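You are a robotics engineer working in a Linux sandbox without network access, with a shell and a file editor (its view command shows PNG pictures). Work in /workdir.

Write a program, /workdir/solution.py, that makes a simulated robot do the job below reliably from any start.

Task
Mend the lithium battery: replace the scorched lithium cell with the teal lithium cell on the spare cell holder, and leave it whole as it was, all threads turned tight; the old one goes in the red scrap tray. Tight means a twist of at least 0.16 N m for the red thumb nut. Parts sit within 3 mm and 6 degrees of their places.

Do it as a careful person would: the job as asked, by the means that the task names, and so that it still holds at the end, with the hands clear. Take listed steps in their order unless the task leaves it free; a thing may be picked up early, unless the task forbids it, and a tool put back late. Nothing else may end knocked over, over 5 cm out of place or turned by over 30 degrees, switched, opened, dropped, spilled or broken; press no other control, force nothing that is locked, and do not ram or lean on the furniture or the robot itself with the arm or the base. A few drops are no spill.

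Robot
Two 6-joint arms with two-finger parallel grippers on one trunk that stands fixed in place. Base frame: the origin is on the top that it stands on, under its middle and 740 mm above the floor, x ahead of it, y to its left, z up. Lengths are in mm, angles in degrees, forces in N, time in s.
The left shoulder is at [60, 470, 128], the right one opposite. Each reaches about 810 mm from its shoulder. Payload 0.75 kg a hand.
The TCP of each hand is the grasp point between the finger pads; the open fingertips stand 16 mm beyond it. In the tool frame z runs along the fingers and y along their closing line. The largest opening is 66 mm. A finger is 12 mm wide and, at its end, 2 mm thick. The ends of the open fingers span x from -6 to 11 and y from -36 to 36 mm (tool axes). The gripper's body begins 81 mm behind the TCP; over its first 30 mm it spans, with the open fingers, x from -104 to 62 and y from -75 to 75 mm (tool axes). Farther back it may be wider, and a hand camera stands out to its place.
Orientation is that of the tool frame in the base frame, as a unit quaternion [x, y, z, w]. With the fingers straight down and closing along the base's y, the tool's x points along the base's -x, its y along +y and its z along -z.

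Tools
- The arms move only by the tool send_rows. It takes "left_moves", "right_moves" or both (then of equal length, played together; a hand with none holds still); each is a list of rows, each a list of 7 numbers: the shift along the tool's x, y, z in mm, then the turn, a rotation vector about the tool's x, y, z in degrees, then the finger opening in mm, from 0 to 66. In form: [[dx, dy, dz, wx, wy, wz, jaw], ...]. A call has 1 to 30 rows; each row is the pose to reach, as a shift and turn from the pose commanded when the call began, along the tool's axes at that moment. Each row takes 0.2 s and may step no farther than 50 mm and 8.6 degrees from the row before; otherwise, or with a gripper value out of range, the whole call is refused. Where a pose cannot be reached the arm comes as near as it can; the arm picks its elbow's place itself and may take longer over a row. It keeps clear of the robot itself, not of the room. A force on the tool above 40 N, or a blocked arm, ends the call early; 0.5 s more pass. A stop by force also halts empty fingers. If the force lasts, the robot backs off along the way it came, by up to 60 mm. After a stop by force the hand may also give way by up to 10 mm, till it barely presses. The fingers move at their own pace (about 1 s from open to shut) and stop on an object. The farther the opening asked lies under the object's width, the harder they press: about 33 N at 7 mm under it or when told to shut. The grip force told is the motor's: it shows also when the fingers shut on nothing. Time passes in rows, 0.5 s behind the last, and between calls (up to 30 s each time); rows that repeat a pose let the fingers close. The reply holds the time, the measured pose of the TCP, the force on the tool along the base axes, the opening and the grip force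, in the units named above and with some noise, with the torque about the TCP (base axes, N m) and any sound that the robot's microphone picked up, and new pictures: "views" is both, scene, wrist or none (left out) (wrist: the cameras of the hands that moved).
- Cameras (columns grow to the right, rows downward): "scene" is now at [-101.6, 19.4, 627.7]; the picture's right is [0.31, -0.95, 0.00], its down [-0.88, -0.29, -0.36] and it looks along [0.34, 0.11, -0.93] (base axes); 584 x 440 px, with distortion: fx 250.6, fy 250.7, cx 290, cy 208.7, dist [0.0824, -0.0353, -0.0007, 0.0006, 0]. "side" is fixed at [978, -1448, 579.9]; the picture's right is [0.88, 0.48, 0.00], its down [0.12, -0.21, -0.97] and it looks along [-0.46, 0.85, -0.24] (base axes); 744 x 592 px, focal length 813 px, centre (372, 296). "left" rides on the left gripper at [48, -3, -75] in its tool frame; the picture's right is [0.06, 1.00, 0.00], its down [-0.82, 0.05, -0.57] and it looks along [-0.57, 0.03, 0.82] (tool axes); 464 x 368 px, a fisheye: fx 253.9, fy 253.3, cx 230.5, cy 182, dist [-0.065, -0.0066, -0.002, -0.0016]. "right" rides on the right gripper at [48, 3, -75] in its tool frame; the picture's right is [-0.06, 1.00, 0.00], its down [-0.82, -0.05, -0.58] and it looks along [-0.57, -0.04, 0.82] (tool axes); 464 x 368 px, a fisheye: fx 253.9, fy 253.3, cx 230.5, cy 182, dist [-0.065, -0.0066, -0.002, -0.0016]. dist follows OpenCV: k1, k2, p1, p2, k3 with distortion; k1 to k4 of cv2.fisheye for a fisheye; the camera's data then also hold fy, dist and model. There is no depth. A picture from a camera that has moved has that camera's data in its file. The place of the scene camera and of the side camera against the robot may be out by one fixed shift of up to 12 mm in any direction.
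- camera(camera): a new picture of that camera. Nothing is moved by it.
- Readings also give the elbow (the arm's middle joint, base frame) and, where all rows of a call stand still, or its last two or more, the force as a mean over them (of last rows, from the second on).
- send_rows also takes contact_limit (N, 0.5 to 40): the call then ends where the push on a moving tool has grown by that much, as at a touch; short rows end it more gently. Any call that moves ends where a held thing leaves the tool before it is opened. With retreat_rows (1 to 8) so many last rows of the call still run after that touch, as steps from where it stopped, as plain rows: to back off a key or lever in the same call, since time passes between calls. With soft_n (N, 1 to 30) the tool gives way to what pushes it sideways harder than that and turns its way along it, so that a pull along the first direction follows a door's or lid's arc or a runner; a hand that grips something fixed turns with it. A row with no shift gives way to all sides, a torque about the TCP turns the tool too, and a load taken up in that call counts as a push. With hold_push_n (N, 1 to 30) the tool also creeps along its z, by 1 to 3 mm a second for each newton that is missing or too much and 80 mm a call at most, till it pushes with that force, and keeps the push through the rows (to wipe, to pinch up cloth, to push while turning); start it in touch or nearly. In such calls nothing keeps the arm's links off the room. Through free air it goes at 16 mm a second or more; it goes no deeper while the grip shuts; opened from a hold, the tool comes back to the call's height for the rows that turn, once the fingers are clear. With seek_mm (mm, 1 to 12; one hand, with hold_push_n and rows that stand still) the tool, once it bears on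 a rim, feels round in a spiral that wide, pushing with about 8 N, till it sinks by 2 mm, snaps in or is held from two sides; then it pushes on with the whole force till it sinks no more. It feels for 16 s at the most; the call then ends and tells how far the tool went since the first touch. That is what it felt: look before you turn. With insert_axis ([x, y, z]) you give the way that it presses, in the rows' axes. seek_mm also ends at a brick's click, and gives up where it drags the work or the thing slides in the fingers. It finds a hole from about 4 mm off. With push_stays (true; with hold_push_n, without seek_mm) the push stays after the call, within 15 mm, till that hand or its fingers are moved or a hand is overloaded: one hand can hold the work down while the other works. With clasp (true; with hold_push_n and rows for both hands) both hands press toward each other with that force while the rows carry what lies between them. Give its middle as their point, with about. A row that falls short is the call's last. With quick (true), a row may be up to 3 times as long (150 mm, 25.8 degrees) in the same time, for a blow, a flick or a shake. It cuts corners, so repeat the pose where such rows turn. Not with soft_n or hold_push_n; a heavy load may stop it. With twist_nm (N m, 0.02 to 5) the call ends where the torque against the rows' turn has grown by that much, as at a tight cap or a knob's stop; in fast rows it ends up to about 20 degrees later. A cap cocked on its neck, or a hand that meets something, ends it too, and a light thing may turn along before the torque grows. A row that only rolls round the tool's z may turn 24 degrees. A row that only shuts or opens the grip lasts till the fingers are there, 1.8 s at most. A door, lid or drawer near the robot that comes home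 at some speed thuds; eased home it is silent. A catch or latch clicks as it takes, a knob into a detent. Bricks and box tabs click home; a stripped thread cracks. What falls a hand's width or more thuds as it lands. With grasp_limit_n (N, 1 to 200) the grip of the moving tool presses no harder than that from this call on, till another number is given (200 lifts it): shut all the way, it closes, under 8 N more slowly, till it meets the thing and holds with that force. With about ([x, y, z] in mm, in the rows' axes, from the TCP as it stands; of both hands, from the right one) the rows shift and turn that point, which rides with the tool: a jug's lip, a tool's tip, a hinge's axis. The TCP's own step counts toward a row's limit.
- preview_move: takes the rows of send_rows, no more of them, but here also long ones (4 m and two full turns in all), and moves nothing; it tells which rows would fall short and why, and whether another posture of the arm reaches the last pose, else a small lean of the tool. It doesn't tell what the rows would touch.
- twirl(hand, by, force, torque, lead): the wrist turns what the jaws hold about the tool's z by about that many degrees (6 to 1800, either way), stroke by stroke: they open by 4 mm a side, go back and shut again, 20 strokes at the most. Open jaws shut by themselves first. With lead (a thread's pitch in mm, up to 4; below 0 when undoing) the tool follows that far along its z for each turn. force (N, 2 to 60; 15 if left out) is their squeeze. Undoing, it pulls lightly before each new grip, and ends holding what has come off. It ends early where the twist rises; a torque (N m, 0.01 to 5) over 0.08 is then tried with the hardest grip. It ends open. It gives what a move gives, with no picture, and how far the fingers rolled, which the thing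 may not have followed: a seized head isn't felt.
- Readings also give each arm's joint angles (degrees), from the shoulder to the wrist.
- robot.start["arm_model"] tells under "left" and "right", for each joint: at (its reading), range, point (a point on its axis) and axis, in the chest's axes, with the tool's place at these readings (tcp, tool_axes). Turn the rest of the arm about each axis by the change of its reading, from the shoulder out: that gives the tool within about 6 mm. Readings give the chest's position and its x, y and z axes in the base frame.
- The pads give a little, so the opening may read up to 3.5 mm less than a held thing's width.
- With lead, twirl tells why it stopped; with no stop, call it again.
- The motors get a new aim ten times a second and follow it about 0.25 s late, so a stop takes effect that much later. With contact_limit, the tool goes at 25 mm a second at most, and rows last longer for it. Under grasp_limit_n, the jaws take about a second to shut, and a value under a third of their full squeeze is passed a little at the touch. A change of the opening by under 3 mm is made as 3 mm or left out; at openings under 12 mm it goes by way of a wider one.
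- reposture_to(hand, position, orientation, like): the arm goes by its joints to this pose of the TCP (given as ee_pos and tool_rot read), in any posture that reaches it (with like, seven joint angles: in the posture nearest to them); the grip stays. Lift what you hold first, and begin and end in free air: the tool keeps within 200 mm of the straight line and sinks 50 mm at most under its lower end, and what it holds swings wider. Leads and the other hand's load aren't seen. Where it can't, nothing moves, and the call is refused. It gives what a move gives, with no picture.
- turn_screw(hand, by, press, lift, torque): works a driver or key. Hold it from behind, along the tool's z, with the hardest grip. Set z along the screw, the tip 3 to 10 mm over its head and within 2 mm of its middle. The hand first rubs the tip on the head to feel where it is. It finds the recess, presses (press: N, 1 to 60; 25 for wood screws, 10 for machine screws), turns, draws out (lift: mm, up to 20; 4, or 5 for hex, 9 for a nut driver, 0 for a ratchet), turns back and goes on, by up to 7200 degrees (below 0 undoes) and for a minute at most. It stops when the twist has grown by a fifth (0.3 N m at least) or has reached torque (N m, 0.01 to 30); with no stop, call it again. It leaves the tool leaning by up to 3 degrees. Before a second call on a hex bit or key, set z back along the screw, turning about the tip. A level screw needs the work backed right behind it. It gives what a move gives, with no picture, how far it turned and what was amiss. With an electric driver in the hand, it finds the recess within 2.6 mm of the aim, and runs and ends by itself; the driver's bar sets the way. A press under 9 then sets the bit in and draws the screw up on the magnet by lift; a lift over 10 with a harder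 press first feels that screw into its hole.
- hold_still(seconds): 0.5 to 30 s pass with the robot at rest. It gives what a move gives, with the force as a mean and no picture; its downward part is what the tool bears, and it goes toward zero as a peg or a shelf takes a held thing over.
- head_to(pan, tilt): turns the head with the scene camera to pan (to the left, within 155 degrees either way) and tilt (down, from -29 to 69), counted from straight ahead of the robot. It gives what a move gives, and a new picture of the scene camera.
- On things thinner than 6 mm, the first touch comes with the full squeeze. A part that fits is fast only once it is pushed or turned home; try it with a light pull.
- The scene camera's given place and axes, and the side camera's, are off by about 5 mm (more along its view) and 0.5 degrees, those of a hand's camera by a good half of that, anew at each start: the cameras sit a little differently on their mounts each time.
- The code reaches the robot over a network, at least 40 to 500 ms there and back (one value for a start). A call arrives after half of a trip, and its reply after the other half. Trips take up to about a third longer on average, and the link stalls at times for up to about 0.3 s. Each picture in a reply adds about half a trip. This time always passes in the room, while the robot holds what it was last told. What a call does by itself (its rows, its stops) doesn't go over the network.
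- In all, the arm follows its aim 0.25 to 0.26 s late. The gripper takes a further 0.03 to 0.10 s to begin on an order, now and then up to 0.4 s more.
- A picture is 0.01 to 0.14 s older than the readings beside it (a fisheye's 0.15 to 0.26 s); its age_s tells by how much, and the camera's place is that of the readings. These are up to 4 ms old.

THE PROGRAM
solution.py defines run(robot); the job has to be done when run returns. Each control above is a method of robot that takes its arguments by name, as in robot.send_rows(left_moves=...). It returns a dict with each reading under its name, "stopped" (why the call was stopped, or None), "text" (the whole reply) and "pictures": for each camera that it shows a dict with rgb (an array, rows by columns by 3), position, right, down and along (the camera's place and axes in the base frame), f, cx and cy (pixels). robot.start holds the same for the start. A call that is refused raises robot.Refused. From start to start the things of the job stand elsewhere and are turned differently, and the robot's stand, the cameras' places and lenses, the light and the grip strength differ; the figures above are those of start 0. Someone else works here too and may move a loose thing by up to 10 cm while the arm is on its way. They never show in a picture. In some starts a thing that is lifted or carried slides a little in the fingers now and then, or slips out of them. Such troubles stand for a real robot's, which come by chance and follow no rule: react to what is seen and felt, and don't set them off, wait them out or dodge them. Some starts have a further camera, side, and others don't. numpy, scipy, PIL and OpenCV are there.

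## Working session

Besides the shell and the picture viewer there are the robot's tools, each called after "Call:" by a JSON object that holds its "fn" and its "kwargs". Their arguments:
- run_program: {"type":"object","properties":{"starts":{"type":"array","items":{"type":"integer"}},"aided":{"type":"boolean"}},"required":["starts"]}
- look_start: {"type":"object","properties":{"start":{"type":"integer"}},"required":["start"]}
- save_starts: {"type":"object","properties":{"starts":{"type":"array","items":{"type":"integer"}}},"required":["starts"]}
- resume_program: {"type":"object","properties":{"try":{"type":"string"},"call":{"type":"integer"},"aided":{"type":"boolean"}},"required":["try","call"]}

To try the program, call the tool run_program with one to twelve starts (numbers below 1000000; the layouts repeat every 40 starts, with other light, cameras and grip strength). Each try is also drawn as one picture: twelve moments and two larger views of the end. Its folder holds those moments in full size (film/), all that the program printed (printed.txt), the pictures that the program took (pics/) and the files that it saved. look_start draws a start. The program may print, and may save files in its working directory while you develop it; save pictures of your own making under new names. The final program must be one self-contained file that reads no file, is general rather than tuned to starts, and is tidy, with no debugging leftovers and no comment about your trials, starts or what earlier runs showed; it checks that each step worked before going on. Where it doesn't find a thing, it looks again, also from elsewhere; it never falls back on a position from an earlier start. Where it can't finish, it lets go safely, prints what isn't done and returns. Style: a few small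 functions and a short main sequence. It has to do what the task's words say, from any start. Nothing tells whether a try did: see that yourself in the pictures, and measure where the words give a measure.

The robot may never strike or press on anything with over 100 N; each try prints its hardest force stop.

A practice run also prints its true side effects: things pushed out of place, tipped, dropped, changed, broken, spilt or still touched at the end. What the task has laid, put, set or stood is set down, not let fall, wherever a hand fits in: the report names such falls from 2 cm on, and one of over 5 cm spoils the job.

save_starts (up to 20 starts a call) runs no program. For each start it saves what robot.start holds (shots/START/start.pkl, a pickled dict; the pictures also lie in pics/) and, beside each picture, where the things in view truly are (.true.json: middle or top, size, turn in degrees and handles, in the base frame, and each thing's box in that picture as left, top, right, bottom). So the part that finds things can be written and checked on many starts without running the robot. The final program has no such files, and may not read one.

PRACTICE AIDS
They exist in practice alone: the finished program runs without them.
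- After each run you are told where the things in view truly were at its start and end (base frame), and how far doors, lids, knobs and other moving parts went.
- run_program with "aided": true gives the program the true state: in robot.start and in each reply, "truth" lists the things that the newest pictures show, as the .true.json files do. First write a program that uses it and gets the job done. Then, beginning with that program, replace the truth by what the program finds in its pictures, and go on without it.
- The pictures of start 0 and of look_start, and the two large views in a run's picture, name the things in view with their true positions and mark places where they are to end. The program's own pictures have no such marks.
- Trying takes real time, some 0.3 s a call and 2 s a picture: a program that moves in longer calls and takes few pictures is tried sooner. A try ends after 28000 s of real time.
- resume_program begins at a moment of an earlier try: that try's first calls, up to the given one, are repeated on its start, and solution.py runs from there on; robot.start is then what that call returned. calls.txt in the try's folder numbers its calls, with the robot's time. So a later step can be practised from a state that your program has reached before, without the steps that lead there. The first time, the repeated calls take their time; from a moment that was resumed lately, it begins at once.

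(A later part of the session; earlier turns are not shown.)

```bash
cd /workdir; cat src/arm.py
```

```text
from scene import *
# ---------------------------------------------------------------- the arms

JOINTS, CLEARANCE, FOLDED, TIGHT = [0, 1, 3, 4, 5, 6], 130, 200, .16
PRESS = 6  # Aiming this far below a gripped nut keeps the light battery from turning along.
MOUNT = {'left': pose((47.6, -2.8, -75.3), (-28.07, -26.44, 83.62)),
         'right': pose((47.5, 2.75, -75.3), (-26.86, -28.52, 90.2))}
FRICTION = np.array([.12, .9, .35, .1, .12, .12])
FINGER_EDGES = np.array([[[-12.8, 0, -50.6], [-2.07, 0, 13.2]], [[-.15, 0, 16.15], [6.5, 0, 16.15]],
                         [[8.32, 3.6, 14.6], [14.46, 9.81, -10]]])
FINGER_RIM = np.array([[-18, 0, -70], [-2.5, -1, 17], [9, -1, 18], [9, 4, 18], [15, 11, -7], [18, 32, -25],
                       [22, 60, -50]])
DOWN = pose(turn=(0, 180, 0))


class Trouble(Exception):
    """A step that did not work, with the thing that has to be looked for, if any."""

    def __init__(self, message, thing=None):
        super().__init__(message)
        self.thing = thing


class Arm:
    """An arm whose joint errors are learnt from its camera and whose friction is learnt from its readings."""

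    def __init__(self, robot, side):
        self.robot, self.side, self.jaw, self.held = robot, side, 66, None
        model, chest = robot.start['arm_model'][side], np.array(robot.start['chest position'])
        zero, limits, points, axes = (np.array(model[key])[JOINTS] for key in ('at', 'range', 'point', 'axis'))
        self.tool = frame(model['tcp'] + chest, Rotation.from_matrix(np.transpose(model['tool_axes'])).as_matrix())
        self.signs = np.sign([axes[0, 2], 1, 1, 1, 1, axes[5] @ self.tool[:3, 2]])
        self.points, self.axes, self.zero = points + chest, unit(axes) * self.signs[:, None], zero * self.signs
        self.limits = np.sort(limits * self.signs[:, None])
        self.limits[3], self.limits[4, 0] = (-55, 55), 15
        self.errors, self.mount = np.zeros(8), MOUNT[side]
        self.shoulder = self.points[0, :2]
        self.home = flat(230, .8 * self.shoulder[1], 330, -20 * np.sign(self.shoulder[1])) @ DOWN
        self.sag, self.doubt = np.zeros(6), 4
        self.read(robot.start)
        self.command = self.nominal(self.q)

    def chain(self, q):
        """The tool's pose at these true joint angles and its rates of change with them."""
        T, axes, points = np.eye(4), [], []
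        for axis, point, angle in zip(self.axes, self.points, q - self.zero):
            axes.append(T[:3, :3] @ axis)
            points.append(apply(T, point))
            turn = pose(turn=axis * angle)
            T = T @ frame(point - apply(turn, point), turn[:3, :3])
        T = T @ self.tool
        return T, np.c_[np.radians(np.cross(axes, T[:3, 3] - points)), axes].T

    def nominal(self, q):
        return self.chain(q)[0]

    def bend(self, q, errors):
        """How far the joints truly are from their readings: offsets, and give under the arm's weight."""
        lever = self.chain(q)[1][2, 1:3] - [-7, -5]
        return errors[:6] + np.r_[0, errors[6:] * lever, 0, 0, 0]

    def actual(self, q, errors=None):
        return self.nominal(q + self.bend(q, self.errors if errors is None else errors))

    def solve(self, goal, q, bent=True):
        for _ in range(25):
            T, rates = self.chain(q + bent * self.bend(q, self.errors))
            miss = gap(goal, T)
            if abs(miss).max() < .01:
                return q
            step = np.linalg.solve(rates.T @ rates + 1e-4 * np.eye(6), rates.T @ miss)
            q = q + step * min(1, 25 / abs(step).max())
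        return None

    def joints_for(self, goal, margin=8):
        """Joint angles, elbow up and clear of their limits, for a pose of the tool; None if out of reach."""
        q = np.array([bearing(goal[:2, 3] - self.shoulder), 0, 90, 0, 90, 0])
        q[5] = to_vector(inv(self.nominal(q)) @ goal)[5]
        q = self.solve(goal, q)
        if q is not None:
            q[5] = wrap(q[5])
            if (q > self.limits[:, 0] + margin).all() and (q < self.limits[:, 1] - margin).all():
                return q
        return None

    def excess(self, place):
        """How far a place lies beyond the reach of the upright hand."""
        return norm(place[..., :2] - self.shoulder) - np.sqrt(600 ** 2 - (place[..., 2] + 72) ** 2)

    def within_reach(self, goal, nearest=0):
        """The pose nearest to the goal that is within reach, and no nearer than that to the shoulder."""
        away = goal[:2, 3] - self.shoulder
        return pose((*unit(away) * (max(nearest - norm(away), 0) - max(self.excess(goal[:3, 3]), 0)), 0)) @ goal

    def reaches(self, goal):
        """Whether the hand gets to a pose without meeting the robot itself."""
        q = self.joints_for(goal, 1)
        if q is None:
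            return False
        row = [*map(float, to_vector(inv(self.command) @ self.nominal(q))), 50.]
        return 'would fall short' not in self.robot.preview_move(**{self.side + '_moves': [row]})['text']

    def read(self, reply):
        side = self.side
        told = frame(reply[side + '_ee_pos'], Rotation.from_quat(reply[side + '_tool_rot']).as_matrix())
        angles = np.array(reply[side + '_joint angles'])[JOINTS] * self.signs
        T, rates = self.chain(angles)
        trust = np.array([1, 1, 1, .5, .5, .5])
        slopes, misses = np.r_[rates * trust[:, None], np.eye(6) * .5], np.r_[gap(told, T) * trust, np.zeros(6)]
        self.q = angles + np.linalg.lstsq(slopes, misses, rcond=None)[0]
        self.T, self.width, self.reply = self.actual(self.q), reply[side + '_width'], reply
        return reply

    def send(self, aims, **options):
        """Sends joint aims as rows, in as many steps and calls as they need."""
        poses = [self.command]
        for aim in aims:
            last = poses[-1]
            v = to_vector(inv(last) @ self.nominal(aim))
            count = int(max(norm(v[:3]) / 45, norm(v[3:]) / 8.3)) + 1
            poses += [last @ to_pose(v * (i + 1) / count) for i in range(count)]
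        for first in range(1, len(poses), 20):
            if not self.rows([to_vector(inv(self.command) @ T) for T in poses[first:first + 20]], **options):
                return False
        return True

    def course(self, start, end, count):
        """Places along the straight line between two, bent round the mast and the shoulder."""
        places = np.linspace(start, end, count + 1)
        for middle, radius in ((0, 170), (self.shoulder, 220)):
            away = places[:, :2] - middle
            places[:, :2] += unit(away) * np.maximum(min(radius, *norm(away[[0, -1]])) - norm(away), 0)[:, None]
        return places

    def path(self, goal, q1, stride):
        """Joint angles along the course to the goal."""
        count = int(max(norm(goal[:3, 3] - self.T[:3, 3]) / stride, abs(q1 - self.q).max() / 7.5)) + 1
        places, angles = self.course(self.T[:3, 3], goal[:3, 3], count), np.linspace(self.q, q1, count + 1)
        way = [self.solve(frame(place, self.actual(q)[:3, :3]), q) for place, q in zip(places[1:-1], angles[1:-1])]
        return [q for q in way if q is not None] + [q1]

    def step(self, goal, stride=12, **options):
        """One straight move: each joint is led by its friction and then left at rest."""
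        q1 = self.joints_for(goal, 1)
        if q1 is None:
            raise Trouble('the %s arm cannot reach %s' % (self.side, goal[:3, 3].round()))
        if abs(q1 - self.q)[1] < .3:
            q1 = self.spare_shoulder(q1)
        way = np.array([self.q] + self.path(goal, q1, stride))
        lead = np.clip(np.diff(way, axis=0) * (len(way) - 1) / .15, -1, 1) * FRICTION
        led = way[1:] + lead
        if not self.send(np.array([way[0] + lead[0], *led, led[-1], q1]) + self.sag, **options):
            return False
        REC.notes.append(('step', len(REC.log) - 1, self.side, way[0], q1, self.q, self.sag.copy(), gap(goal, self.T)))  #DEV
        self.sag = self.sag + self.doubt / (self.doubt + 1) * np.clip(q1 - self.q, -1.5, 1.5)
        self.doubt = self.doubt / (self.doubt + 1) + .1 + norm(q1 - way[0]) / 30
        return True

    def spare_shoulder(self, q):
        """Angles for the same place that leave the shoulder, the stickiest joint, where it is."""
        rates = self.chain(q)[1] * np.array([[1], [1], [1], [.3], [.3], [.3]])
        back = self.q[1] - q[1]
        return q + np.insert(np.linalg.lstsq(np.delete(rates, 1, 1), -rates[:, 1] * back, rcond=None)[0], 1, back)

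    def rows(self, rows, **options):
        """Sends rows of shift and turn with the present opening; tells whether they ran to their end."""
        moves = [[*map(float, row), float(self.jaw)] for row in rows]
        self.read(self.robot.send_rows(**{self.side + '_moves': moves}, **options))
        whole = not self.reply['stopped'] and 'out of reach' not in self.reply['text']
        if whole:
            self.command = self.command @ to_pose(np.array(rows[-1], float))
        else:
            print('   STOP', str(self.reply['stopped'])[:120], [l for l in self.reply['text'].split('\n') if 'out of reach' in l])  #DEV
            self.command, self.doubt = self.nominal(self.q), 2
        if self.held and self.width < self.held.width - 6:
            raise Trouble('the %s has slipped out of the fingers' % self.held.name, self.held)
        return whole

    def roll(self, angle, jaw, pace=23.5, press=0, **options):
        """Sets the fingers, then turns the wrist alone (above 0 clockwise), aiming by press below its place."""
        first, self.jaw = [(0, 0)] * (jaw != self.jaw), jaw
        turns = np.linspace(0, angle, int(abs(angle) / pace) + 2)[:28]
        rows = first + [(press, turn) for turn in turns] + [(0, turns[-1])]
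        return self.rows([[0, 0, down, 0, 0, turn] for down, turn in rows], **options)

    def leeway(self, sense):
        """How far the wrist can turn on in that sense."""
        told = self.reply.get(self.side + " joints allow a turn about the tool's z of", (360, 360))
        return max(0, min(160 - sense * self.q[5], abs(told[int(sense < 0)]) - 5))

    def twist(self):
        """The torque of the wrist's motor, in N m."""
        return -self.nominal(self.q)[:3, 2] @ self.reply[self.side + '_moment']

    def tighten(self, drag):
        """Grips and turns in small steps; gives the twist, less the drag, that two of them reached."""
        self.grip(0)
        twists, width = [0, 0], self.width
        self.rows([[0, 0, PRESS, 0, 0, 0]] * 2)
        while sorted(twists)[-2] < 1.55 * TIGHT and len(twists) < 13 and self.roll(7, 0) and self.width > width - 1.3:
            twists.append(self.twist() - drag)
        print('   tighten drag %.2f' % drag, np.array(twists[2:]) * 100, 'Fz %.0f' % self.reply[self.side + '_wrist_force'][2], width, self.width)  #DEV
        self.rows([[0, 0, -PRESS, 0, 0, 0]] * 2)
        return sorted(twists)[-2]

    def move(self, goal, within=4, stride=30):
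        """Goes to the goal and corrects until the tool is that near."""
        for allowance in (0, 0, 0, 0, 0, 2.5):
            if not self.step(goal, stride):
                break
            if norm(gap(goal, self.T) * [1, 1, .6, .7, .7, 1]) < within + allowance:
                return
        raise Trouble('the %s hand does not get to %s' % (self.side, goal[:3, 3].round()))

    def bend_elbow(self):
        """Folds a stretched arm by its joints, since rows can stick there."""
        T = self.nominal(self.q + [0, -17, 30, 0, -13, 0])
        place, turn = T[:3, 3].tolist(), Rotation.from_matrix(T[:3, :3]).as_quat().tolist()
        angles = list(self.reply[self.side + '_joint angles'])
        self.read(self.robot.reposture_to(hand=self.side, position=place, orientation=turn, like=angles))
        self.command = T

    def over(self, T):
        """The upright pose above T in which the hand and its load clear the battery."""
        height = max(T[2, 3], CLEARANCE + (self.held.grip if self.held else 20))
        outward = bearing(T[:2, 3] - self.shoulder)
        yaw = outward + np.clip(wrap(yaw_of(T) - outward), -163, 163)
        return self.within_reach(flat(*T[:2, 3], height, yaw) @ DOWN, FOLDED)

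    def travel(self, goal):
        """Goes over the things on the bench, and ends upright above the goal."""
        if self.q[2] < 21:
            self.bend_elbow()
        if self.over(self.T)[2, 3] > self.T[2, 3] + 15:
            self.step(self.over(self.T), 30)
        self.move(self.over(goal), 12, 30)

    def grip(self, jaw, **options):
        self.jaw = jaw
        self.rows(np.zeros((1, 6)), **options)

    def rest(self, *spells):
        for seconds in spells:
            self.read(self.robot.hold_still(seconds=seconds))

    def view(self):
        """A picture of the hand's camera, with the fingers masked."""
        if self.side not in self.reply['pictures'] or self.reply is self.robot.start:
            self.grip(self.jaw, views='wrist')
        view = View(self.reply['pictures'][self.side], self.T @ self.mount)
        rim = np.linspace(FINGER_RIM[:-1], FINGER_RIM[1:], 6, axis=1).reshape(-1, 3) + [0, self.width / 2, 0]
        for side in (1, -1):
            pixels = view.pixels(apply(inv(self.mount), rim * [1, side, 1]))
            corners = [[230 + side * 400, pixels[-1, 1]], [230 + side * 400, 500], [pixels[0, 0], 500]]
            cv2.fillPoly(view.mask, [np.r_[pixels, corners].astype(np.int32)], 0)
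        REC.notes.append(('view', len(REC.log) - 1, self.side, REC.tag, view.T, self.T, self.mount, view.mask))  #DEV
        return view

    def find_mount(self):
        """Match and pose of the camera on the hand, by the outline of the open fingers."""
        view = self.view()
        points = np.linspace(FINGER_EDGES[:, 0], FINGER_EDGES[:, 1], 24, axis=1).reshape(-1, 3) + [0, 33, 0]
        directions = np.repeat(unit(FINGER_EDGES[:, 1] - FINGER_EDGES[:, 0]), 24, 0)
        darker = np.full((144, 3), -.577)
        edges = np.r_[points, points * [1, -1, 1]], np.r_[directions, directions * [-1, 1, -1]], darker
        prior = inv(MOUNT[self.side])
        T = view.search(edges, prior @ np.array([pose(v) for v in grid(span(8, 1), span(6, 1), span(9, 3))]), 1.5)
        camera = MOUNT[self.side][:3, 3]
        edges, slack = (edges[0] - camera, *edges[1:]), [6, 6, 8, .6, .6, .6]
        T, match, _ = view.refine(lambda T: edges, prior @ pose(camera), slack, T @ pose(camera), (4, 3, 2, 1.5))
        print('mount', self.side, gap(pose(camera) @ inv(T), MOUNT[self.side]), '%.2f' % match)  #DEV
        return match, pose(camera) @ inv(T)

    def calibrate(self, sights, guess, doubt):
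        """Finds the joint errors from sights (joint angles, pose in the camera, weight) of a thing near the guess."""
        floor = np.diag([.3, .3, .4, .15, .15, .1]) ** 2
        roots = [np.linalg.cholesky(np.linalg.inv(np.linalg.inv(w + 1e-3 * np.eye(6)) + floor)).T for _, _, w in sights]
        spread = [1, 1.5, 1.5, 2, 3, 2, .1, .1, .3, .3, .3, .7, .7, .7, doubt, doubt, doubt]

        def miss(x):
            thing, mount = guess @ flat(x[14], x[15], 0, x[16]), to_pose(x[8:14]) @ self.first_mount
            misses = [to_vector(inv(self.actual(q, x[:8]) @ mount @ T) @ thing) for q, T, _ in sights]
            return np.concatenate([root @ v for root, v in zip(roots, misses)] + [x / spread])

        x = least_squares(miss, np.r_[self.errors, np.zeros(9)], loss='soft_l1', f_scale=2, max_nfev=30).x
        self.errors, self.mount = x[:8], to_pose(x[8:14]) @ self.first_mount
        self.T = self.actual(self.q)
        return guess @ flat(x[14], x[15], 0, x[16]), np.sqrt(np.mean(miss(x) ** 2))
```

```bash
cd /workdir; cat src/job.py
```

```text
from arm import *
# ---------------------------------------------------------------- the things of the job

BODY = np.r_[grid([-104, -60, -20, 20, 62], [-75, -38, 0, 38, 75], [-81]), grid([62], [0], [-62, -140, -200]),
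             grid([-130], [-25, 25], [-135])]
FINGERS = np.array([(x, side * y, z) for side in (1, -1) for x, y, z in ((2, 2, 16), (2, 14, -10), (2, 40, -45))])
LYING = pose((32.5, 0, 9), (0, -90, 0))
REVERSED = pose((0, 0, 65), (180, 0, 0))
ACROSS = pose((9, 0, 38), (0, 90, 0)) @ DOWN
ASLANT = pose((10.5, 0, 56), (0, 60, 0)) @ DOWN @ flat(yaw=180)
THREAD_START, OVER_POSTS = 100.3, 114


class Part:
    """A thing with its pose T, which is None while it sits at its seat in the battery.

    Its foot meets guides at the heights of the gates. It is taken at grip above the foot, where it has that width."""

    def __init__(self, name, shape, seat=(0, 0, 0), gates=(), grip=0, width=0, play=18):
        self.name, self.shape, self.seat, self.T = name, shape, pose(seat), None
        self.gates, self.grip, self.width, self.opening = gates, grip, width, width + play
        self.round, self.is_cell = shape[0, 0] > 0, shape is CELL
        self.least_match = .3 if self.is_cell else .4 if shape is BASE else .5

    def lies(self):
        return self.T is not None and self.T[2, 2] < .5

    def look(self, T):
        """Its shape as it shows in a pose: a lying cell is lit along its side, and its ends mirror the bench."""
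        if T[2, 2] > .5:
            return self.shape
        ends = [rod(0, 0, z, z + .1, 15.5, BENCH) for z in (-.1, 65)]
        return np.array([rod(0, 0, 0, 65, 17.5, 1.35 * self.shape[0, 7:])] + ends)

    def grasps(self):
        """Poses of the tool, in the part's frame, in which it can be taken from above."""
        if self.lies():
            return [ACROSS, REVERSED @ ACROSS]
        yaws = range(0, 360, 20 if self.round and self.T is not None else 180)
        return [flat(0, 0, self.grip, yaw) @ DOWN for yaw in yaws]


class Workplace:
    """Where everything is, and the ways of finding that out."""

    def __init__(self, robot):
        self.robot, self.arms, self.offset = robot, [Arm(robot, side) for side in ('left', 'right')], np.eye(4)
        *self.cells, self.spare = [Part('cell', CELL, (x, 0, 8), (73, 24, 16), 54, 18) for x in (*SOCKETS, 0)]
        self.spare.name = 'spare cell'
        self.hood = Part('hood', HOOD, (0, 0, 60), (104, 68), 32, 41, play=12)
        self.layers = [Part('spacer', SPACER, (0, 0, 64), (104, 72), 19, 30, play=11),
                       Part('board', BOARD, (0, 0, 73), (104, 81), 25, 18, play=7), self.hood]
        self.nuts = [Part('nut', NUT, (x, 0, 96), (104,), 19.5, 23, play=11) for x in (60, -60)]
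        self.parts = self.cells + self.layers + self.nuts
        self.battery, self.tray, self.shunned = Part('battery', BASE), Part('tray', TRAY), []
        self.restack()

    def stack(self, without=None):
        seated = [part for part in self.parts if part.T is None and part is not without]
        return np.vstack([BASE] + [shifted(part.shape, part.seat[:3, 3]) for part in seated])

    def restack(self):
        self.battery.shape = self.stack()

    def place(self, part):
        return self.battery.T @ part.seat if part.T is None else part.T

    def loose(self):
        """Everything that is known to stand on the bench by itself."""
        things = {self.battery, self.tray, self.spare, *self.parts} - {arm.held for arm in self.arms}
        return [thing for thing in things if thing.T is not None]

    def bodies(self):
        return [(thing.shape, thing.T) for thing in self.loose()]

    def nearest(self, T):
        return min(self.arms, key=lambda arm: arm.excess(T[:3, 3]))

    def risk(self, arm, *stops):
        """The length of a hand's way; stretches that pass near something tall, other than the mast, count more."""
        way = np.vstack([arm.course(start, end, 10) for start, end in zip(stops, stops[1:])])
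        nearness = np.maximum(140 - self.bench.room(way[1:, None]), 0) * (norm(way[1:, :2]) > 185)
        return norm(np.diff(way, axis=0)) @ (1 + (nearness / 20) ** 2)

    def travel(self, arm, goal):
        """Takes a hand to above a pose, by a detour if that is much safer than the straight way."""
        self.clear_away(arm)
        start, end = arm.over(arm.T)[:3, 3], arm.over(goal)[:3, 3]
        vias = (start + end) / 2 + grid(span(120, 30), span(120, 30), [0])
        vias = vias[(arm.excess(vias) < 0) & (norm(vias[:, :2] - arm.shoulder) > 220) & (norm(vias[:, :2]) > 170)]
        via = min(vias, key=lambda via: self.risk(arm, start, via, end), default=start)
        if 2 * self.risk(arm, start, via, end) < self.risk(arm, start, end):
            print('   detour', start, via, end, '%.0f %.0f' % (self.risk(arm, start, via, end), self.risk(arm, start, end)))  #DEV
            arm.travel(pose(via - arm.T[:3, 3]) @ arm.T)
        arm.travel(goal)

    def clear_away(self, but=None):
        for arm in self.arms:
            if arm is not but and norm(gap(arm.home, arm.T)) > 60:
                arm.travel(arm.home)

    def rate(self, arm, goal, roll=0):
        """How good a pose of the tool is: much room round the hand, and the wrist near this roll."""
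        q = arm.joints_for(goal)
        if q is None or arm.joints_for(arm.within_reach(raised(goal, 35), FOLDED)) is None:
            return -999
        return min(self.bench.room(apply(goal, BODY)), 30) - abs(q[[3, 5]] - [0, roll]).sum() / 15

    def facing(self, arm, T, height, yaws=range(0, 360, 30)):
        """The place of T, turned by whichever of the yaws suits the hand that high above it."""
        options = [flat(*T[:2, 3], 0, yaw_of(T) + yaw) for yaw in yaws]
        return max(options, key=lambda option: self.rate(arm, arm.within_reach(raised(option, height) @ DOWN, FOLDED)))

    def look_at(self, arm, T, height, back):
        """A picture from the hand's camera, taken that far back from a place along its x, or as near as can be."""
        eye = arm.within_reach(flat(*T[:2, 3], height, yaw_of(T)) @ pose((48 - back, 0, 0)), FOLDED) @ pose((-48, 0, 0))
        arm.jaw = 0 if arm.held else 66
        self.travel(arm, flat(*eye[:3, 3], bearing(T[:3, 3] - eye[:3, 3])) @ pose((48, 0, 0)) @ DOWN)
        return arm.view()

    def survey(self, pan=0):
        """Maps the bench from the scene camera, with the arms out of its way."""
        self.clear_away()
        view = View(self.robot.head_to(pan=pan, tilt=66)['pictures']['scene'])
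        view.T = self.offset @ view.T
        posts = [] if self.battery.T is None else [(POSTS, self.battery.T)]
        self.bench = Bench(view, self.bodies() + posts)
        REC.notes.append(('survey', len(REC.log) - 1, view.T, [(thing.shape, thing.T) for thing in self.loose()]))  #DEV
        return view

    def guesses(self, view, thing, allowed=True):
        """Score and likeliest pose in a picture for each way in which a thing can rest."""
        allowed = allowed & (self.bench.space[..., -1] > 0)
        for other in self.loose():
            if other is not thing:
                allowed &= covered(apply(other.T, corners(other.shape))) == 0
        rests = ((np.eye(4), 45), (LYING, 12)) if thing.is_cell else ((np.eye(4), 16),)
        return [find(view, thing.shape, rest, ring, allowed) for rest, ring in rests]

    def sightings(self, thing):
        """Where the scene camera takes a thing to be, likeliest pose first, for each turn of the head."""
        for pan in (0, 35, -35):
            view = self.survey(pan)
            guesses = sorted(self.guesses(view, thing), key=lambda guess: -guess[0])
            print('scene', thing.name, [(round(float(s), 2), T[:3, 3]) for s, T in guesses])  #DEV
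            if guesses[0][0] > (.15 if thing.round else .5):
                yield [T if thing.round else view.settle(thing.shape, T, 24, 90)[1] for _, T in guesses]

    def confirm(self, thing, near, hints=()):
        """Looks for a thing round a place with a hand's camera, and notes its pose if it is there."""
        arm = self.nearest(near)
        REC.tag = 'confirm ' + thing.name  #DEV
        view = self.look_at(arm, self.facing(arm, near, 230), 230, 65)
        guesses = [(score, T) for score, T in self.guesses(view, thing, norm(MAP - near[:2, 3]) < 130) if score > .35]
        guesses += [(.3, T) for T in hints if T[2, 2] > .5]
        fits = [(score, *self.settle(arm, view, thing, T, 25)) for score, T in guesses]
        print('   confirm', thing.name, [(round(float(s), 2), round(float(m), 2), T[:3, 3]) for s, m, T in fits], REC.brief(thing.name, near))  #DEV
        fits = [(score + match, T) for score, match, T in fits if match > thing.least_match]
        if fits:
            T = best(fits)[1]
            turned = not thing.round and T[:3, 0] @ (T if thing is self.tray else self.place(thing))[:3, 0] < 0
            thing.T = T @ flat(yaw=180 * turned)
            self.restack()
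        return bool(fits)

    def search(self, thing):
        """Finds a thing anywhere on the bench: from the head first, then by going over it with the hands."""
        if any(self.confirm(thing, hints[0], hints) for hints in self.sightings(thing)):
            return
        last = (self.battery.T if thing.T is None else thing.T)[:2, 3]
        places = sorted(grid(range(0, 400, 110), range(-330, 331, 165)), key=lambda place: norm(place - last))
        places = [last] + [place for place in places if self.bench.room(np.array([[*place, 200]])) > 90]
        if not any(self.confirm(thing, flat(*place)) for place in places):
            raise Trouble('the %s is nowhere to be seen' % thing.name, thing)

    def settle(self, arm, view, thing, guess, reach):
        """Match and pose of a thing near the guess in a picture of the hand's camera."""
        shape, others = thing.look(guess), [(arm.held.shape, arm.T @ arm.hold)] if arm.held else []
        lies = guess[2, 2] < .5
        turn, rise = reach / 2 if lies or not thing.round else 0, .01 if lies or thing is self.battery else 2
        fits = [view.settle(shape, guess, reach * share, turn * share, others, rise) for share in (.25, 1)]
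        if thing is self.hood or thing is self.battery and self.hood.T is None:
            fits += [view.settle(shape, best(fits)[1] @ flat(slot), 0, turn, others, rise) for slot in (7, -7)]
        REC.notes.append(('fit', len(REC.log) - 1, shape, guess, best(fits)[1], reach, turn, others, best(fits)[0]))  #DEV
        return best(fits)

    def sight(self, arm, part, reach):
        """Corrects the pose of a part, or of the battery that it sits in, from the hand's camera."""
        thing = self.battery if part.T is None else part
        REC.tag = 'sight %s %d' % (part.name, reach)  #DEV
        match, T = self.settle(arm, arm.view(), thing, thing.T, reach)
        print('  ', REC.tag, thing.name, gap(T, thing.T)[[0, 1, 2, 5]], '%.2f' % match)  #DEV
        if match < thing.least_match:
            raise Trouble('the %s is not where it was' % thing.name, thing)
        thing.T = T

    def check_hold(self, arm):
        """Measures how the held part sits in the fingers; tells whether that could be seen."""
        def fit(slide):
            tool = arm.T @ to_pose(slide)
            return view.fit(part.look(guess), tool @ arm.hold, tool, 3, 1, [5, 2, 4, 2, 5, 2], self.bodies())

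        REC.tag = 'hold ' + arm.held.name  #DEV
        part, view, guess = arm.held, arm.view(), arm.T @ arm.hold
        match, T = fit(np.zeros(6))
        if match < .55:
            slid = best(map(fit, grid([-6, 0, 6], [0], span(12, 6), [0], span(15, 15), [0])))
            print('   slid %.2f %.2f' % (match, slid[0]), to_vector(inv(guess) @ slid[1]))  #DEV
            match, T = best([(match, T), (slid[0] - .1, slid[1])])
        before, after = (view.pixels(apply(inv(view.T) @ P, corners(part.shape))) for P in (guess, T))
        print('  ', REC.tag, to_vector(inv(guess) @ T), 'z %.1f' % (inv(arm.T) @ T)[2, 3], '%.2f' % match, arm.width, 'px %.1f' % norm(after - before).max(), REC.off(part, T))  #DEV
        REC.notes.append(('hold', len(REC.log) - 1, part.look(guess), guess, T, self.bodies(), match))  #DEV
        if match > .4 and norm(after - before).max() > 1.2:
            arm.hold = inv(arm.T) @ T
        return match > .4

    def find_plus_end(self, arm):
        """Tells by its pale ring whether the near end of a cell held across is the plus end, and notes which is."""
        REC.tag = 'ends'  #DEV
        view, near = arm.view(), arm.hold if arm.hold[0, 2] > 0 else arm.hold @ REVERSED
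        ring = view.sample(view.pixels(apply(inv(arm.mount) @ near, grid([0], [-5.7, 5.7], 65 + span(2, .25)))))
        redness = tint(ring)[:, 0].reshape(2, -1).max(1).min() - np.median(tint(view.image[view.mask > 0])[:, 0])
        print('   redness %.2f' % redness)  #DEV
        arm.hold = near if redness > .03 else near @ REVERSED

    def check_seat(self, arm, part):
        """Makes sure that a part sits in its place in the battery."""
        self.sight(arm, part, 30 if part in self.nuts else 6)
        REC.tag = 'seat ' + part.name  #DEV
        view, seat, others = arm.view(), self.place(part), [(self.stack(without=part), self.battery.T)]
        starts = [raised(seat, height) for height in (0, 7, 14)]
        match, T = best(view.fit(part.shape, start, start, 3, 0, [3, 3, 3, 1, 2, 2], others) for start in starts)
        print('  ', REC.tag, to_vector(inv(seat) @ T), '%.2f' % match, REC.off(part, T))  #DEV
        REC.notes.append(('hold', len(REC.log) - 1, part.shape, seat, T, others, match))  #DEV
        if match < part.least_match or norm(gap(T, seat)[:3]) > 3:
            raise Trouble('the %s does not sit in its place' % part.name)

    def calibrate(self, arm, doubt):
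        """Learns an arm's errors by looking at the battery from several sides."""
        def fit(T, reach, turn):
            return view.fit(self.battery.shape, T, raised(T, 100), reach, turn, slack)

        arm.grip(66, views='wrist')
        mount, guess, sights, slack = arm.find_mount(), self.battery.T, [], [30, 30, 10, 4, 4, 8]
        heading = yaw_of(self.facing(arm, guess, 200, (0, 180)))
        for swing, height, back in ((0, 206, 67), (0, 161, 57), (60, 196, 37), (-60, 196, 37), (0, 246, 105)):
            REC.tag = 'cal'  #DEV
            view = self.look_at(arm, flat(*self.battery.T[:3, 3], heading + swing), height, back)
            if sights:
                T = fit(self.battery.T, 12, 4)[1]
            else:
                arm.mount = arm.first_mount = best([mount, arm.find_mount()])[1]
                view, tilts = arm.view(), grid(span(4.5, 4.5), span(4.5, 4.5), [0])
                T = fit(self.battery.T, 45, 10)[1]
                T = best(fit(T @ pose((0, 0, 100), tilt) @ pose((0, 0, -100)), 3, 1) for tilt in tilts)[1]
            match, T = view.fit(self.battery.shape, T, T, 0, 0, slack)
            print('   cal', to_vector(inv(self.battery.T) @ T), '%.2f' % match)  #DEV
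< truncated lines 258-363 >
...pright' % part.name)

    def bring(self, part, target):
        """Gets a part into a hand that reaches the target too, by way of the bench if need be; gives that arm."""
        if part is self.spare and part.lies():
            self.stand_up(part)
        places = np.array([self.place(part)[:3, 3] + [0, 0, part.grip + (80 if part.T is None else 30)], target])
        arm = min(self.arms, key=lambda arm: arm.excess(places).max())
        if arm.excess(places).max() > 0:
            giver, arm = sorted(self.arms, key=lambda arm: arm.excess(places[0]))
            self.survey()
            self.take(giver, part)
            self.park(giver, arm)
        self.take(arm, part)
        return arm

    def let_go(self, arm, part, T):
        part.T, arm.held = T, None
        self.restack()
        arm.grip(part.opening)
        arm.step(arm.within_reach(raised(arm.T, 32)), 10)

    def set_down(self, arm, T):
        """Puts what an arm holds into a pose on the bench; a place where that fails is not tried again."""
        if T is None:
            raise Trouble('there is no room to put the %s down' % arm.held.name)
        self.shunned.append(T[:3, 3])
        self.travel(arm, T @ inv(arm.hold))
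        arm.move(raised(T, 20) @ inv(arm.hold), 4)
        self.check_hold(arm)
        arm.move(raised(T, 6) @ inv(arm.hold), 2.5, 8)
        arm.step(raised(T, -1) @ inv(arm.hold), 3)
        self.let_go(arm, arm.held, T)
        self.shunned.pop()

    def park(self, *arms, upright=False):
        """Sets down what the first of the arms holds, where all of them reach it.

        If a leaning hand finds no room, a layer is set on one end first, so that the hand leans less."""
        arm, part = arms[0], arms[0].held
        rests = [LYING if part.lies() and not upright else np.eye(4)]
        rests += [pose((0, 0, 15), (0, tip, 0)) for tip in (13, -13) if part in self.layers]
        places = (self.spot(arms, part, rest, [inv(arm.hold)])[1] for rest in rests)
        self.set_down(arm, next((T for T in places if T is not None), None))
        if not part.lies():
            part.T = flat(*part.T[:2, 3], 0, yaw_of(part.T))
        self.sight(arm, part, 8)

    def stand_up(self, cell):
        """Lays a lying cell where the slanted hand gets at its plus end, and stands it on the other."""
        arm = self.nearest(cell.T)
        self.survey()
        self.take(arm, cell)
        self.find_plus_end(arm)
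        self.set_down(arm, self.spot([arm], cell, LYING, [ASLANT, inv(arm.hold)])[1])
        self.take(arm, cell, [ASLANT])
        self.park(arm, upright=True)

    def lower(self, arm, seat, bottom):
        """Lowers the held part past its gates to the bottom; tells whether it got there."""
        def goal(height):
            return raised(seat, height - arm.held.seat[2, 3]) @ inv(arm.hold)

        def height():
            return -gap(goal(0), arm.T)[2]

        for gate in arm.held.gates:
            if height() > gate + 4:
                arm.move(goal(gate + 4), .8, 6)
            before = to_vector(inv(seat) @ arm.T @ arm.hold)[:2]  #DEV
            aim = max(gate - 9, bottom - 1)
            for _ in range(3):
                free = arm.step(goal(aim), 2)
                print('   gate', gate, before, to_vector(inv(seat) @ arm.T @ arm.hold)[[0, 1, 5]], 'at %.1f' % height(), REC.z(arm))  #DEV
                if not free or height() < (gate + aim) / 2 - .5:
                    break
            if height() > (gate + aim) / 2:
                return arm.held not in self.nuts and self.check_hold(arm) and height() < bottom + 1
        self.check_hold(arm)
        return height() < bottom + 4.5

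    def feel_hood(self, arm):
        """Measures how far down the held nut reaches by touching the hood below it."""
        start, ray, top = arm.T, arm.hold[:3, 3] - arm.mount[:3, 3], arm.held.seat[2, 3]
        for height, stride in ((4, 6), (-3.5, 2)):
            arm.step(raised(start, top + height - (start @ arm.hold)[2, 3]), stride)
        print('   feel %.1f' % ((arm.T @ arm.hold)[2, 3] - top))  #DEV
        arm.hold = pose(ray / ray[2] * ((arm.T @ arm.hold)[2, 3] + .3 - top)) @ arm.hold
        arm.step(start, 6)

    def insert(self, part, bottom):
        """Brings a part over the battery and down its guides until its foot is at the bottom; gives the arm."""
        def above(aside=(0, 0, 0)):
            over = raised(part.seat, OVER_POSTS - part.seat[2, 3])
            return arm.within_reach(self.battery.T @ pose(aside) @ over @ inv(arm.hold))

        def outlook(aside):
            beyond = max(arm.excess(apply(self.battery.T, [*aside[:2], CLEARANCE + part.grip])), 0)
            return self.rate(arm, above(aside)) - beyond - abs(aside[0]) / 5

        arm = self.bring(part, apply(self.battery.T, [*part.seat[:2, 3], OVER_POSTS + min(part.grip, 28)]))
        is_nut, asides = part in self.nuts, grid(span(46, 23), np.array([3.5, -3.5]) * part.shape[0, 5], [0])
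        if part.round:
            yaws, roll = (range(0, 360, 20), -120) if is_nut else ((0, 180), 0)
            seats = [flat(*part.seat[:3, 3], yaw - yaw_of(inv(arm.hold))) for yaw in yaws]
            part.seat = max(seats, key=lambda seat: self.rate(arm, self.battery.T @ seat @ inv(arm.hold), roll))
            asides = [(-part.seat[0, 3] / 2 if is_nut else -30 * (part.seat @ inv(arm.hold))[0, 0], 0, 0)]
        aside = max(asides, key=outlook)
        self.travel(arm, above(aside))
        self.sight(arm, self.battery, 25)
        for nudge in ((0, 0), (0, 0), (0, 0), (1.2, 0), (-1.2, 0), (0, 1.2), (0, -1.2)):
            arm.move(above(aside), 3)
            self.sight(arm, self.battery, 6)
            if not self.check_hold(arm) or abs(gap(above(), arm.T)[3:5]).max() > 25:
                raise Trouble('the %s has shifted in the fingers' % part.name)
            if is_nut:
                self.feel_hood(arm)
            arm.move(above(), 2)
            if self.lower(arm, self.battery.T @ part.seat @ flat(*nudge), bottom):
                return arm
            self.draw_up(arm, OVER_POSTS)
        raise Trouble('the %s does not go into its place' % part.name)

    def regrip(self, arm, nut, T, sense, depth=0):
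        """Winds the open hand back and sets it round the nut near T, by depth off its axis; gives the nut's pose."""
        arm.roll(-sense * arm.leeway(-sense), nut.opening, views='wrist')
        REC.tag = 'stroke'  #DEV
        match, seen = best(arm.view().settle(NUT, T, reach, 0) for reach in (3, 8))
        if match < .3:
            raise Trouble('the nut is not between the fingers', self.battery)
        print('   stroke', sense, depth, 'off', gap(seen, T)[:3], 'z %.1f m %.2f' % (seen[2, 3], match), REC.nut(T))  #DEV
        T = flat(*(seen if depth or norm(gap(seen, T)[:2]) > 2.5 else T)[:2, 3], seen[2, 3], yaw_of(arm.T))
        self.battery.T = flat(*gap(T, self.place(nut))[:2]) @ self.battery.T
        goal = T @ flat(depth, 0, nut.grip) @ DOWN
        if norm(gap(goal, arm.T)[:3]) > 2:
            arm.move(goal, 1.3)
        return T

    def unscrew(self, arm, nut):
        """Turns a nut until it has risen off its thread; gives its pose."""
        T, total, rises = self.place(nut), 0, []
        while total < 4500:
            T = self.regrip(arm, nut, T, -1)
            start = arm.q[5]
            arm.roll(-arm.leeway(-1), 0)
            total += max(start - arm.q[5], 90)
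            rises.append(T[2, 3] - nut.seat[2, 3])
            if total > 2200 and rises[-1] > (2.8 if rises[-1] - rises[-3] > .5 else 1.5):
                return T
        raise Trouble('the nut does not come off')

    def screw_down(self, arm, nut, T, snug):
        """Runs the nut at T down in long strokes and, once it is snug, tightens it in the middle of the pads."""
        drags = [.06, .07]
        for _ in range(20):
            T = self.regrip(arm, nut, T, 1, 2.5 * snug)
            if snug:
                twist = arm.tighten(np.median(drags))
                if twist > 1.25 * TIGHT:
                    return
                snug = twist > TIGHT * .6
            else:
                snug = not arm.roll(arm.leeway(1), 0, 15, PRESS, twist_nm=.15) or arm.twist() > np.median(drags) + .07
                drags += [] if snug else [arm.twist()]
                print('      turned to %.0f w %.1f twist %.2f' % (arm.q[5], arm.width, arm.twist()))  #DEV
        raise Trouble('the nut does not come tight')

    # ------------------------------------------------------------ steps

    def remove(self, part):
        """Takes a part off the battery, with the arm that has the best reach and room for it."""
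        def merit(arm):
            excess = arm.excess(self.place(part)[:3, 3] * [1, 1, 0] + [0, 0, OVER_POSTS + 28])
            room = self.spot([arm], part, np.eye(4), part.grasps()[:1])[0] if excess < 0 else -999
            return min(room, 12) - excess / 20

        if part.T is None:
            self.survey()
            arm = max(self.arms, key=merit)
            self.take(arm, part)
            self.park(arm)

    def pick_out(self):
        """Finds the scorched cell in the opened battery."""
        arm = self.nearest(self.battery.T)
        view, greens = self.look_at(arm, self.facing(arm, self.battery.T, 150, (90, -90)), 150, 93), []
        match, T = self.settle(arm, view, self.battery, self.battery.T, 25)
        for cell in self.cells:
            pixels = view.pixels(apply(inv(view.T) @ T @ cell.seat, grid([-3, 0, 3], [0], [25, 35, 45])))
            greens.append(-np.median(tint(view.sample(pixels))[:, 0]))
        print('greens', np.array(greens), '%.2f' % match)  #DEV
        if match < .28 or np.sort(greens)[1] - min(greens) < .3:
            raise Trouble('no cell looks scorched', self.battery)
        self.old = self.cells[int(np.argmin(greens))]
        self.old.name, self.old.shape, self.spare.seat = 'scorched cell', SCORCHED, self.old.seat
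        self.parts.insert(0, self.spare)
        self.restack()

    def look_into_tray(self, arm):
        """Corrects the pose of the tray; tells whether something lies in it."""
        view = self.look_at(arm, self.facing(arm, self.tray.T, 190), 190, 45)
        self.sight(arm, self.tray, 30)
        pixels = view.pixels(apply(inv(view.T) @ self.tray.T, grid(span(54, 3), span(39, 3), [8])))
        print('   tray', np.mean((view.sample(pixels, likeness(view, RED))[:, 0] < .5) & view.shows(pixels)))  #DEV
        return np.mean((view.sample(pixels, likeness(view, RED))[:, 0] < .5) & view.shows(pixels)) > .03

    def scrap(self):
        """Lays the scorched cell into the tray."""
        self.survey()
        if self.old in self.loose() and self.look_into_tray(self.nearest(self.tray.T)):
            return
        arm = self.bring(self.old, self.tray.T[:3, 3] + [0, 0, 84])
        self.look_into_tray(arm)
        for slant in (55, 46, 37):
            spins = [flat(yaw=spin - yaw_of(inv(arm.hold))) for spin in (0, 180)]
            slanted = [pose((25, 0, 11.5), (0, -slant, 0)) @ spin for spin in spins]
            rests = [raised(LYING, 4)] if self.old.lies() else slanted
            poses = [self.tray.T @ flat(yaw=yaw) @ rest for yaw in range(0, 360, 15) for rest in rests]
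            rating, T = best((self.rate(arm, T @ inv(arm.hold)), T) for T in poses)
            print('   scrap rate %d %.1f' % (slant, rating))  #DEV
            if rating > 5:
                break
        self.set_down(arm, T)
        if not self.look_into_tray(arm):
            raise Trouble('the scorched cell is not in the tray', self.old)

    def refit(self, part):
        """Puts a cell or a layer into its place."""
        arm = self.insert(part, part.seat[2, 3])
        self.let_go(arm, part, None)
        self.check_seat(arm, part)

    def fasten(self, nut):
        """Starts a nut on its post, unless it is there already, and turns it tight."""
        if nut.T is None:
            arm = self.nearest(self.place(nut))
            self.approach(arm, nut, nut.grasps())
            self.screw_down(arm, nut, self.place(nut), snug=True)
        else:
            arm = self.insert(nut, THREAD_START)
            arm.roll(arm.leeway(1), 0, twist_nm=.2)
            arm.held, nut.T = None, None
            self.restack()
            self.screw_down(arm, nut, flat(*(arm.T @ arm.hold)[:3, 3]), snug=False)
        self.let_go(arm, nut, None)
        self.check_seat(arm, nut)

    def recover(self, lost):
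        """Frees and lifts the hands, and looks for what has gone astray."""
        for arm in self.arms:
            if arm.held and arm.held is lost:
                lost.T, arm.held = arm.T @ arm.hold, None
                if norm(gap(self.battery.T @ lost.seat, lost.T)[:2]) < 5:
                    lost.T, lost = None, None
                self.restack()
            if not arm.held and arm.T[2, 3] < 200:
                arm.grip(min(arm.width + 18, 66))
                arm.step(arm.within_reach(raised(arm.T, 45)), 10)
        self.free_hands()
        if lost:
            before = lost.T
            self.search(lost)
            if before is not None and norm(gap(lost.T, before)[:3]) < 10:
                lost.least_match *= .85  # It was there after all, so it shows poorly in this light.

    def attempt(self, step, *arguments):
        """Does a step, trying again from the state that a failure leaves; tells whether it worked."""
        trouble = None
        for _ in range(5):
            try:
                if trouble:
                    self.recover(getattr(trouble, 'thing', None))
                step(*arguments)
                return True
            except (Trouble, self.robot.Refused) as error:
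                print('Trouble:', error)
                print('   at call', REC.base + len(REC.log) - 1, 't=%.0f' % REC.last['time'])  #DEV
                trouble = error
        return False

    def free_hands(self):
        """Sets down whatever is held, and takes the hands away."""
        for arm in self.arms:
            if arm.held:
                self.survey()
                self.park(arm)
        self.clear_away()


def steps(job):
    return ([('find the things', job.prepare)]
            + [('take off the ' + part.name, job.remove, part) for part in job.nuts + job.layers[::-1]]
            + [('find the scorched cell', job.pick_out), ('put it into the tray', job.scrap)]
            + [('fit the ' + part.name, job.refit, part) for part in [job.spare] + job.layers]
            + [('fasten the nut', job.fasten, nut) for nut in job.nuts[::-1]])


def run(robot):
    job = Job(robot)
    job, first = restore(robot, job)  #DEV
    todo = steps(job)
    todo = todo[first:]; count = len(steps(job))  #DEV
    while todo and job.attempt(*todo[0][1:]):
        todo.pop(0)
        state(job, count - len(todo), todo[0][0] if todo else 'end')  #DEV
    job.attempt(job.free_hands)
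    print('Not done: ' + ', '.join(step[0] for step in todo) if todo else 'The battery is mended.')
```

```bash
cd /workdir; sed -n 255,368p src/job.py; cat src/scene.py
```

```text
                T = best(fit(T @ pose((0, 0, 100), tilt) @ pose((0, 0, -100)), 3, 1) for tilt in tilts)[1]
            match, T = view.fit(self.battery.shape, T, T, 0, 0, slack)
            print('   cal', to_vector(inv(self.battery.T) @ T), '%.2f' % match)  #DEV
            sights.append((arm.q, inv(view.T) @ T, view.weight))
            if match < .5:
                raise Trouble('the battery is not where it was')
            self.battery.T, miss = arm.calibrate(sights, guess, doubt)
        print(arm.side, arm.errors, '%.2f' % miss)  #DEV
        if miss > 1.2:
            raise Trouble('the views of the battery do not agree')

    def prepare(self):
        """Finds the battery, brings the arms and the scene camera to agree on it, and finds the tray and the spare."""
        self.battery.T = self.spot_battery()
        self.survey()
        for arm, doubt in zip(sorted(self.arms, key=lambda arm: arm.excess(self.battery.T[:3, 3])), (20, 2)):
            self.calibrate(arm, doubt)
        self.offset = pose(self.battery.T[:3, 3] - self.spot_battery()[:3, 3]) @ self.offset
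        print('offset', self.offset[:3, 3])  #DEV
        if norm(self.offset[:3, 3]) > 30:
            self.offset = np.eye(4)
            raise Trouble('the battery is not where it was')
        self.search(self.tray)
        self.search(self.spare)

    def spot_battery(self):
        for T, in self.sightings(self.battery):
            return raised(T, -T[2, 3])
        raise Trouble('the battery is nowhere to be seen')


# ---------------------------------------------------------------- handling

class Job(Workplace):
    def spot(self, arms, part, rest, grasps):
        """Score and pose of a free place for the part, which the arms reach and the first serves with all grasps."""
        half = abs(apply(rest, corners(part.shape))).max(0)
        hand = np.r_[BODY, FINGERS + np.sign(FINGERS) * [0, part.opening / 2, 0]]
        footprint = grid(span(half[0], half[0] / 6), span(half[1], half[1]), [0])
        points = np.vstack([footprint] + [apply(rest @ grasp, hand) for grasp in grasps])
        options = grid(range(-140, 370, 12), span(400, 12), [0])
        for arm in arms:
            options = options[(arm.excess(options + [0, 0, 90]) < 0) & (norm(options[:, :2] - arm.shoulder) > 230)]
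        for place in self.shunned:
            options = options[norm(options - place) > 60]
        yaws, away = np.arange(0, 360, 20), options[:, :2] - arms[0].shoulder
        room = np.stack([self.bench.room(options[:, None] + apply(flat(yaw=yaw), points)) for yaw in yaws], 1)
        score = np.minimum(room, 26) - abs(wrap(yaws + yaw_of(rest @ grasps[0]) - bearing(away)[:, None])) / 40
        strain = np.interp(norm(away), [230, 275, 480, 580], [8, 4, 7.5, 15])
        risks = [self.risk(arms[0], *np.array([self.battery.T[:3, 3], option]) + [0, 0, 150]) for option in options]
        score -= (np.divide(risks, 60) + strain)[:, None]
        for i, j in np.argwhere(room > 6)[np.argsort(-score[room > 6])]:
            T = flat(*options[i], yaws[j]) @ rest
            if all(arms[0].joints_for(T @ grasp, 12) is not None for grasp in grasps):
                print('   spot', part.name, arms[0].side, options[i], yaws[j], room[i, j], '%.1f' % score[i, j])  #DEV
                return score[i, j], T
        return -99, None

    def hover(self, arm, part, grasps):
        """Goes over a part; gives the best grasp, leaning just enough to miss the robot itself, and that lean."""
        places, arm.jaw = [self.place(part)] + [self.battery.T @ part.seat] * (part in self.layers), 66
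        for grasp in sorted(grasps, key=lambda grasp: -sum(self.rate(arm, T @ grasp) for T in places))[:2]:
            self.travel(arm, self.place(part) @ grasp @ pose((25, 0, 0)))
            self.sight(arm, part, 25)
            for lean in (0, 15, -15, 32, -32):
                leaning = grasp @ pose((-lean / 6, 0, 0), (0, lean, 0))
                body = apply(self.place(part) @ leaning, BODY)
                clear = not lean or self.bench.room(body) > -10 and body[:, 2].min() > 10
                if lean: print('   lean', lean, self.bench.room(body), body[:, 2].min())  #DEV
                if part.T is None or clear and arm.reaches(raised(part.T, -5) @ leaning):
                    return leaning, lean
        raise Trouble('the %s is out of reach' % part.name)

    def approach(self, arm, part, grasps):
        """Brings the open fingers round a part; gives the lean of the hand."""
        def goal(above):
            return raised(self.place(part), above) @ grasp

        grasp, lean = self.hover(arm, part, grasps)
        arm.jaw = part.opening
        arm.move(arm.within_reach(goal(32)), 2.5)
        self.sight(arm, part, 5)
        arm.move(goal(14), 1.5, 12)
        arm.move(goal(0), 1.5, 8)
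        return lean

    def draw_up(self, arm, height):
        """Lifts the held part straight up until its foot is at that height."""
        start, foot = arm.T, (arm.T @ arm.hold)[2, 3]
        if arm.held is self.hood and 50 < foot < 70:
            # The board can cling to the hood's sleeves; it comes loose slowly and has to do so on the posts.
            arm.step(raised(start, 72 - foot), 6)
            arm.rest(25, 25)
        arm.step(arm.within_reach(raised(start, height - foot)), 6)

    def take(self, arm, part, grasps=None):
        """Closes the fingers on a part and draws it straight up, off its guides."""
        lean = self.approach(arm, part, grasps or part.grasps())
        T = self.unscrew(arm, part) if part in self.nuts and part.T is None else self.place(part)
        arm.grip(0)
        if abs(arm.width - part.width) > 5:
            raise Trouble('the fingers have missed the %s' % part.name, None if part.T is None else part)
        height = part.gates[0] + 8 if part.T is None else T[2, 3] + 25
        part.T, arm.held, arm.hold = T, part, inv(arm.T) @ T
        self.restack()
        self.draw_up(arm, height)
        self.check_hold(arm)
        if lean:
            raise Trouble('the %s has to be taken again with the hand upright' % part.name)

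    def bring(self, part, target):
        """Gets a part into a hand that reaches the target too, by way of the bench if need be; gives that arm."""
        if part is self.spare and part.lies():
            self.stand_up(part)
from parts import *
# ---------------------------------------------------------------- the bench from above

MESH, MAST = 4, 45
MAP = grid(np.arange(-260, 561, MESH), np.arange(-560, 561, MESH)).reshape(206, -1, 2)


def tint(rgb):
    r, g, b = np.moveaxis(np.log(np.maximum(rgb, 0) + 8.), -1, 0)
    return np.stack([r - g, b - g, (r + g + b) / 20], -1)


def likeness(view, colour):
    """How like the colour each pixel is (0 to 1), with the bench as the reference for white."""
    green = -tint(view.image)[..., :2].max(-1)
    low, high = np.percentile(green[view.mask > 0], [75, 95])
    balanced = view.image * BENCH / np.median(view.image[(green > low) & (green < high)], 0)
    scale = norm(tint(colour) - tint(GREY if colour == BENCH else BENCH))
    return np.float32(view.mask * np.clip(1.7 - 2 * norm(tint(balanced) - tint(colour)) / scale, 0, 1))


def from_above(view, image, height):
    points = apply(inv(view.T), np.dstack([MAP, np.full(MAP.shape[:2], height)]))
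    return np.clip(view.sample(view.pixels(points), image)[..., 0], 0, 1) * (points[..., 2] > 0)


def marks(shape, rest, ring):
    """Groups of points, each with the colour that shows there when the shape rests on the bench."""
    groups = {}
    for index, solid in enumerate(shape):
        ticks = [np.linspace(-1, 1, int(h / 12) + 2) * (1 - 5 / max(h, 7)) for h in solid[4:7]]
        points, above = solid[1:4] + solid[4:7] * grid(*ticks), shape[index + 1:]
        hidden = (abs(points[:, None, :2] - above[:, 1:3]) < above[:, 4:6] + 3).all(-1) & (above[:, 6] > 1)
        if solid[6] > 1:
            groups.setdefault(tuple(solid[7:]), []).extend(apply(rest, points[~hidden.any(1)]))
    half = abs(apply(rest, corners(shape))).max(0)[:2] + ring
    around = np.array([(x, y) for x, y in grid(span(1, .5), span(1, .5)) if max(abs(x), abs(y)) == 1]) * half
    groups[BENCH] = np.c_[around, 0 * around[:, 0]]
    return [(colour, np.array(points)) for colour, points in groups.items() if len(points)]


def find(view, shape, rest, ring, allowed=1):
    """Score (0 to 1) and likeliest pose of a shape that rests on the bench, by its colours."""
    groups, layers = marks(shape, rest, ring), {}
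    for colour, points in groups:
        like = likeness(view, colour)
        layers.update({(colour, z): from_above(view, like, z) for z in set(points[:, 2].round())})
    found = []
    for yaw in range(0, 180, 10):
        score = allowed
        for colour, points in groups:
            cells = np.round(apply(flat(yaw=yaw), points)[:, :2] / MESH).astype(int)
            shares = [np.roll(layers[colour, z], -cell, (0, 1)) for cell, z in zip(cells, points[:, 2].round())]
            score = score * np.mean(shares, 0) ** (1 / len(groups))
        score = cv2.GaussianBlur(score, (0, 0), .8)
        found.append((score.max(), flat(*MAP.reshape(-1, 2)[score.argmax()], 0, yaw) @ rest))
    return best(found)


def distance(mask):
    """How far each cell of the map lies inside the mask; below 0 outside it."""
    inside, outside = (cv2.distanceTransform(np.uint8(m), cv2.DIST_L2, 5) for m in (mask, ~mask))
    return MESH * (inside - outside)


def covered(points):
    """The cells of the map under the hull of the points."""
    cells = np.int32((points[:, :2] - MAP[0, 0]) / MESH + .5)[:, ::-1].copy()
    return cv2.fillConvexPoly(np.zeros(MAP.shape[:2], np.uint8), cv2.convexHull(cells), 1)


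class Bench:
    """The free room over the bench; whatever is not known is taken to rise steeply from its outline."""

    def __init__(self, view, bodies):
        bare = np.uint8(cv2.medianBlur(from_above(view, likeness(view, BENCH), 0), 3) > .8)
        known, eye = np.zeros(bare.shape), view.T[:3, 3]
        for points in [apply(T, corners(solid[None])) for shape, T in bodies for solid in shape]:
            bare |= cv2.dilate(covered(eye + (points - eye) * eye[2] / (eye[2] - points[:, 2:])), np.ones((5, 5)))
            known = np.maximum(known, covered(points) * points[:, 2].max())
        inside = distance(cv2.morphologyEx(bare, cv2.MORPH_OPEN, np.ones((7, 7))) == 0)
        height = np.maximum(known, np.interp(inside, [0, 20, 63], [0, 40, 300]))
        height[norm(MAP) < MAST] = 999
        self.space = np.stack([distance(height <= z) for z in range(0, 300, 5)], -1)

    def room(self, points):
        """How far the nearest of the points is, sideways, from anything that reaches its height."""
        cells = np.clip((points - [*MAP[0, 0], 5]) / [MESH, MESH, 5] + .5, 0, np.array(self.space.shape) - 1)
        return self.space[tuple(np.moveaxis(cells.astype(int), -1, 0))].min(-1)
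```

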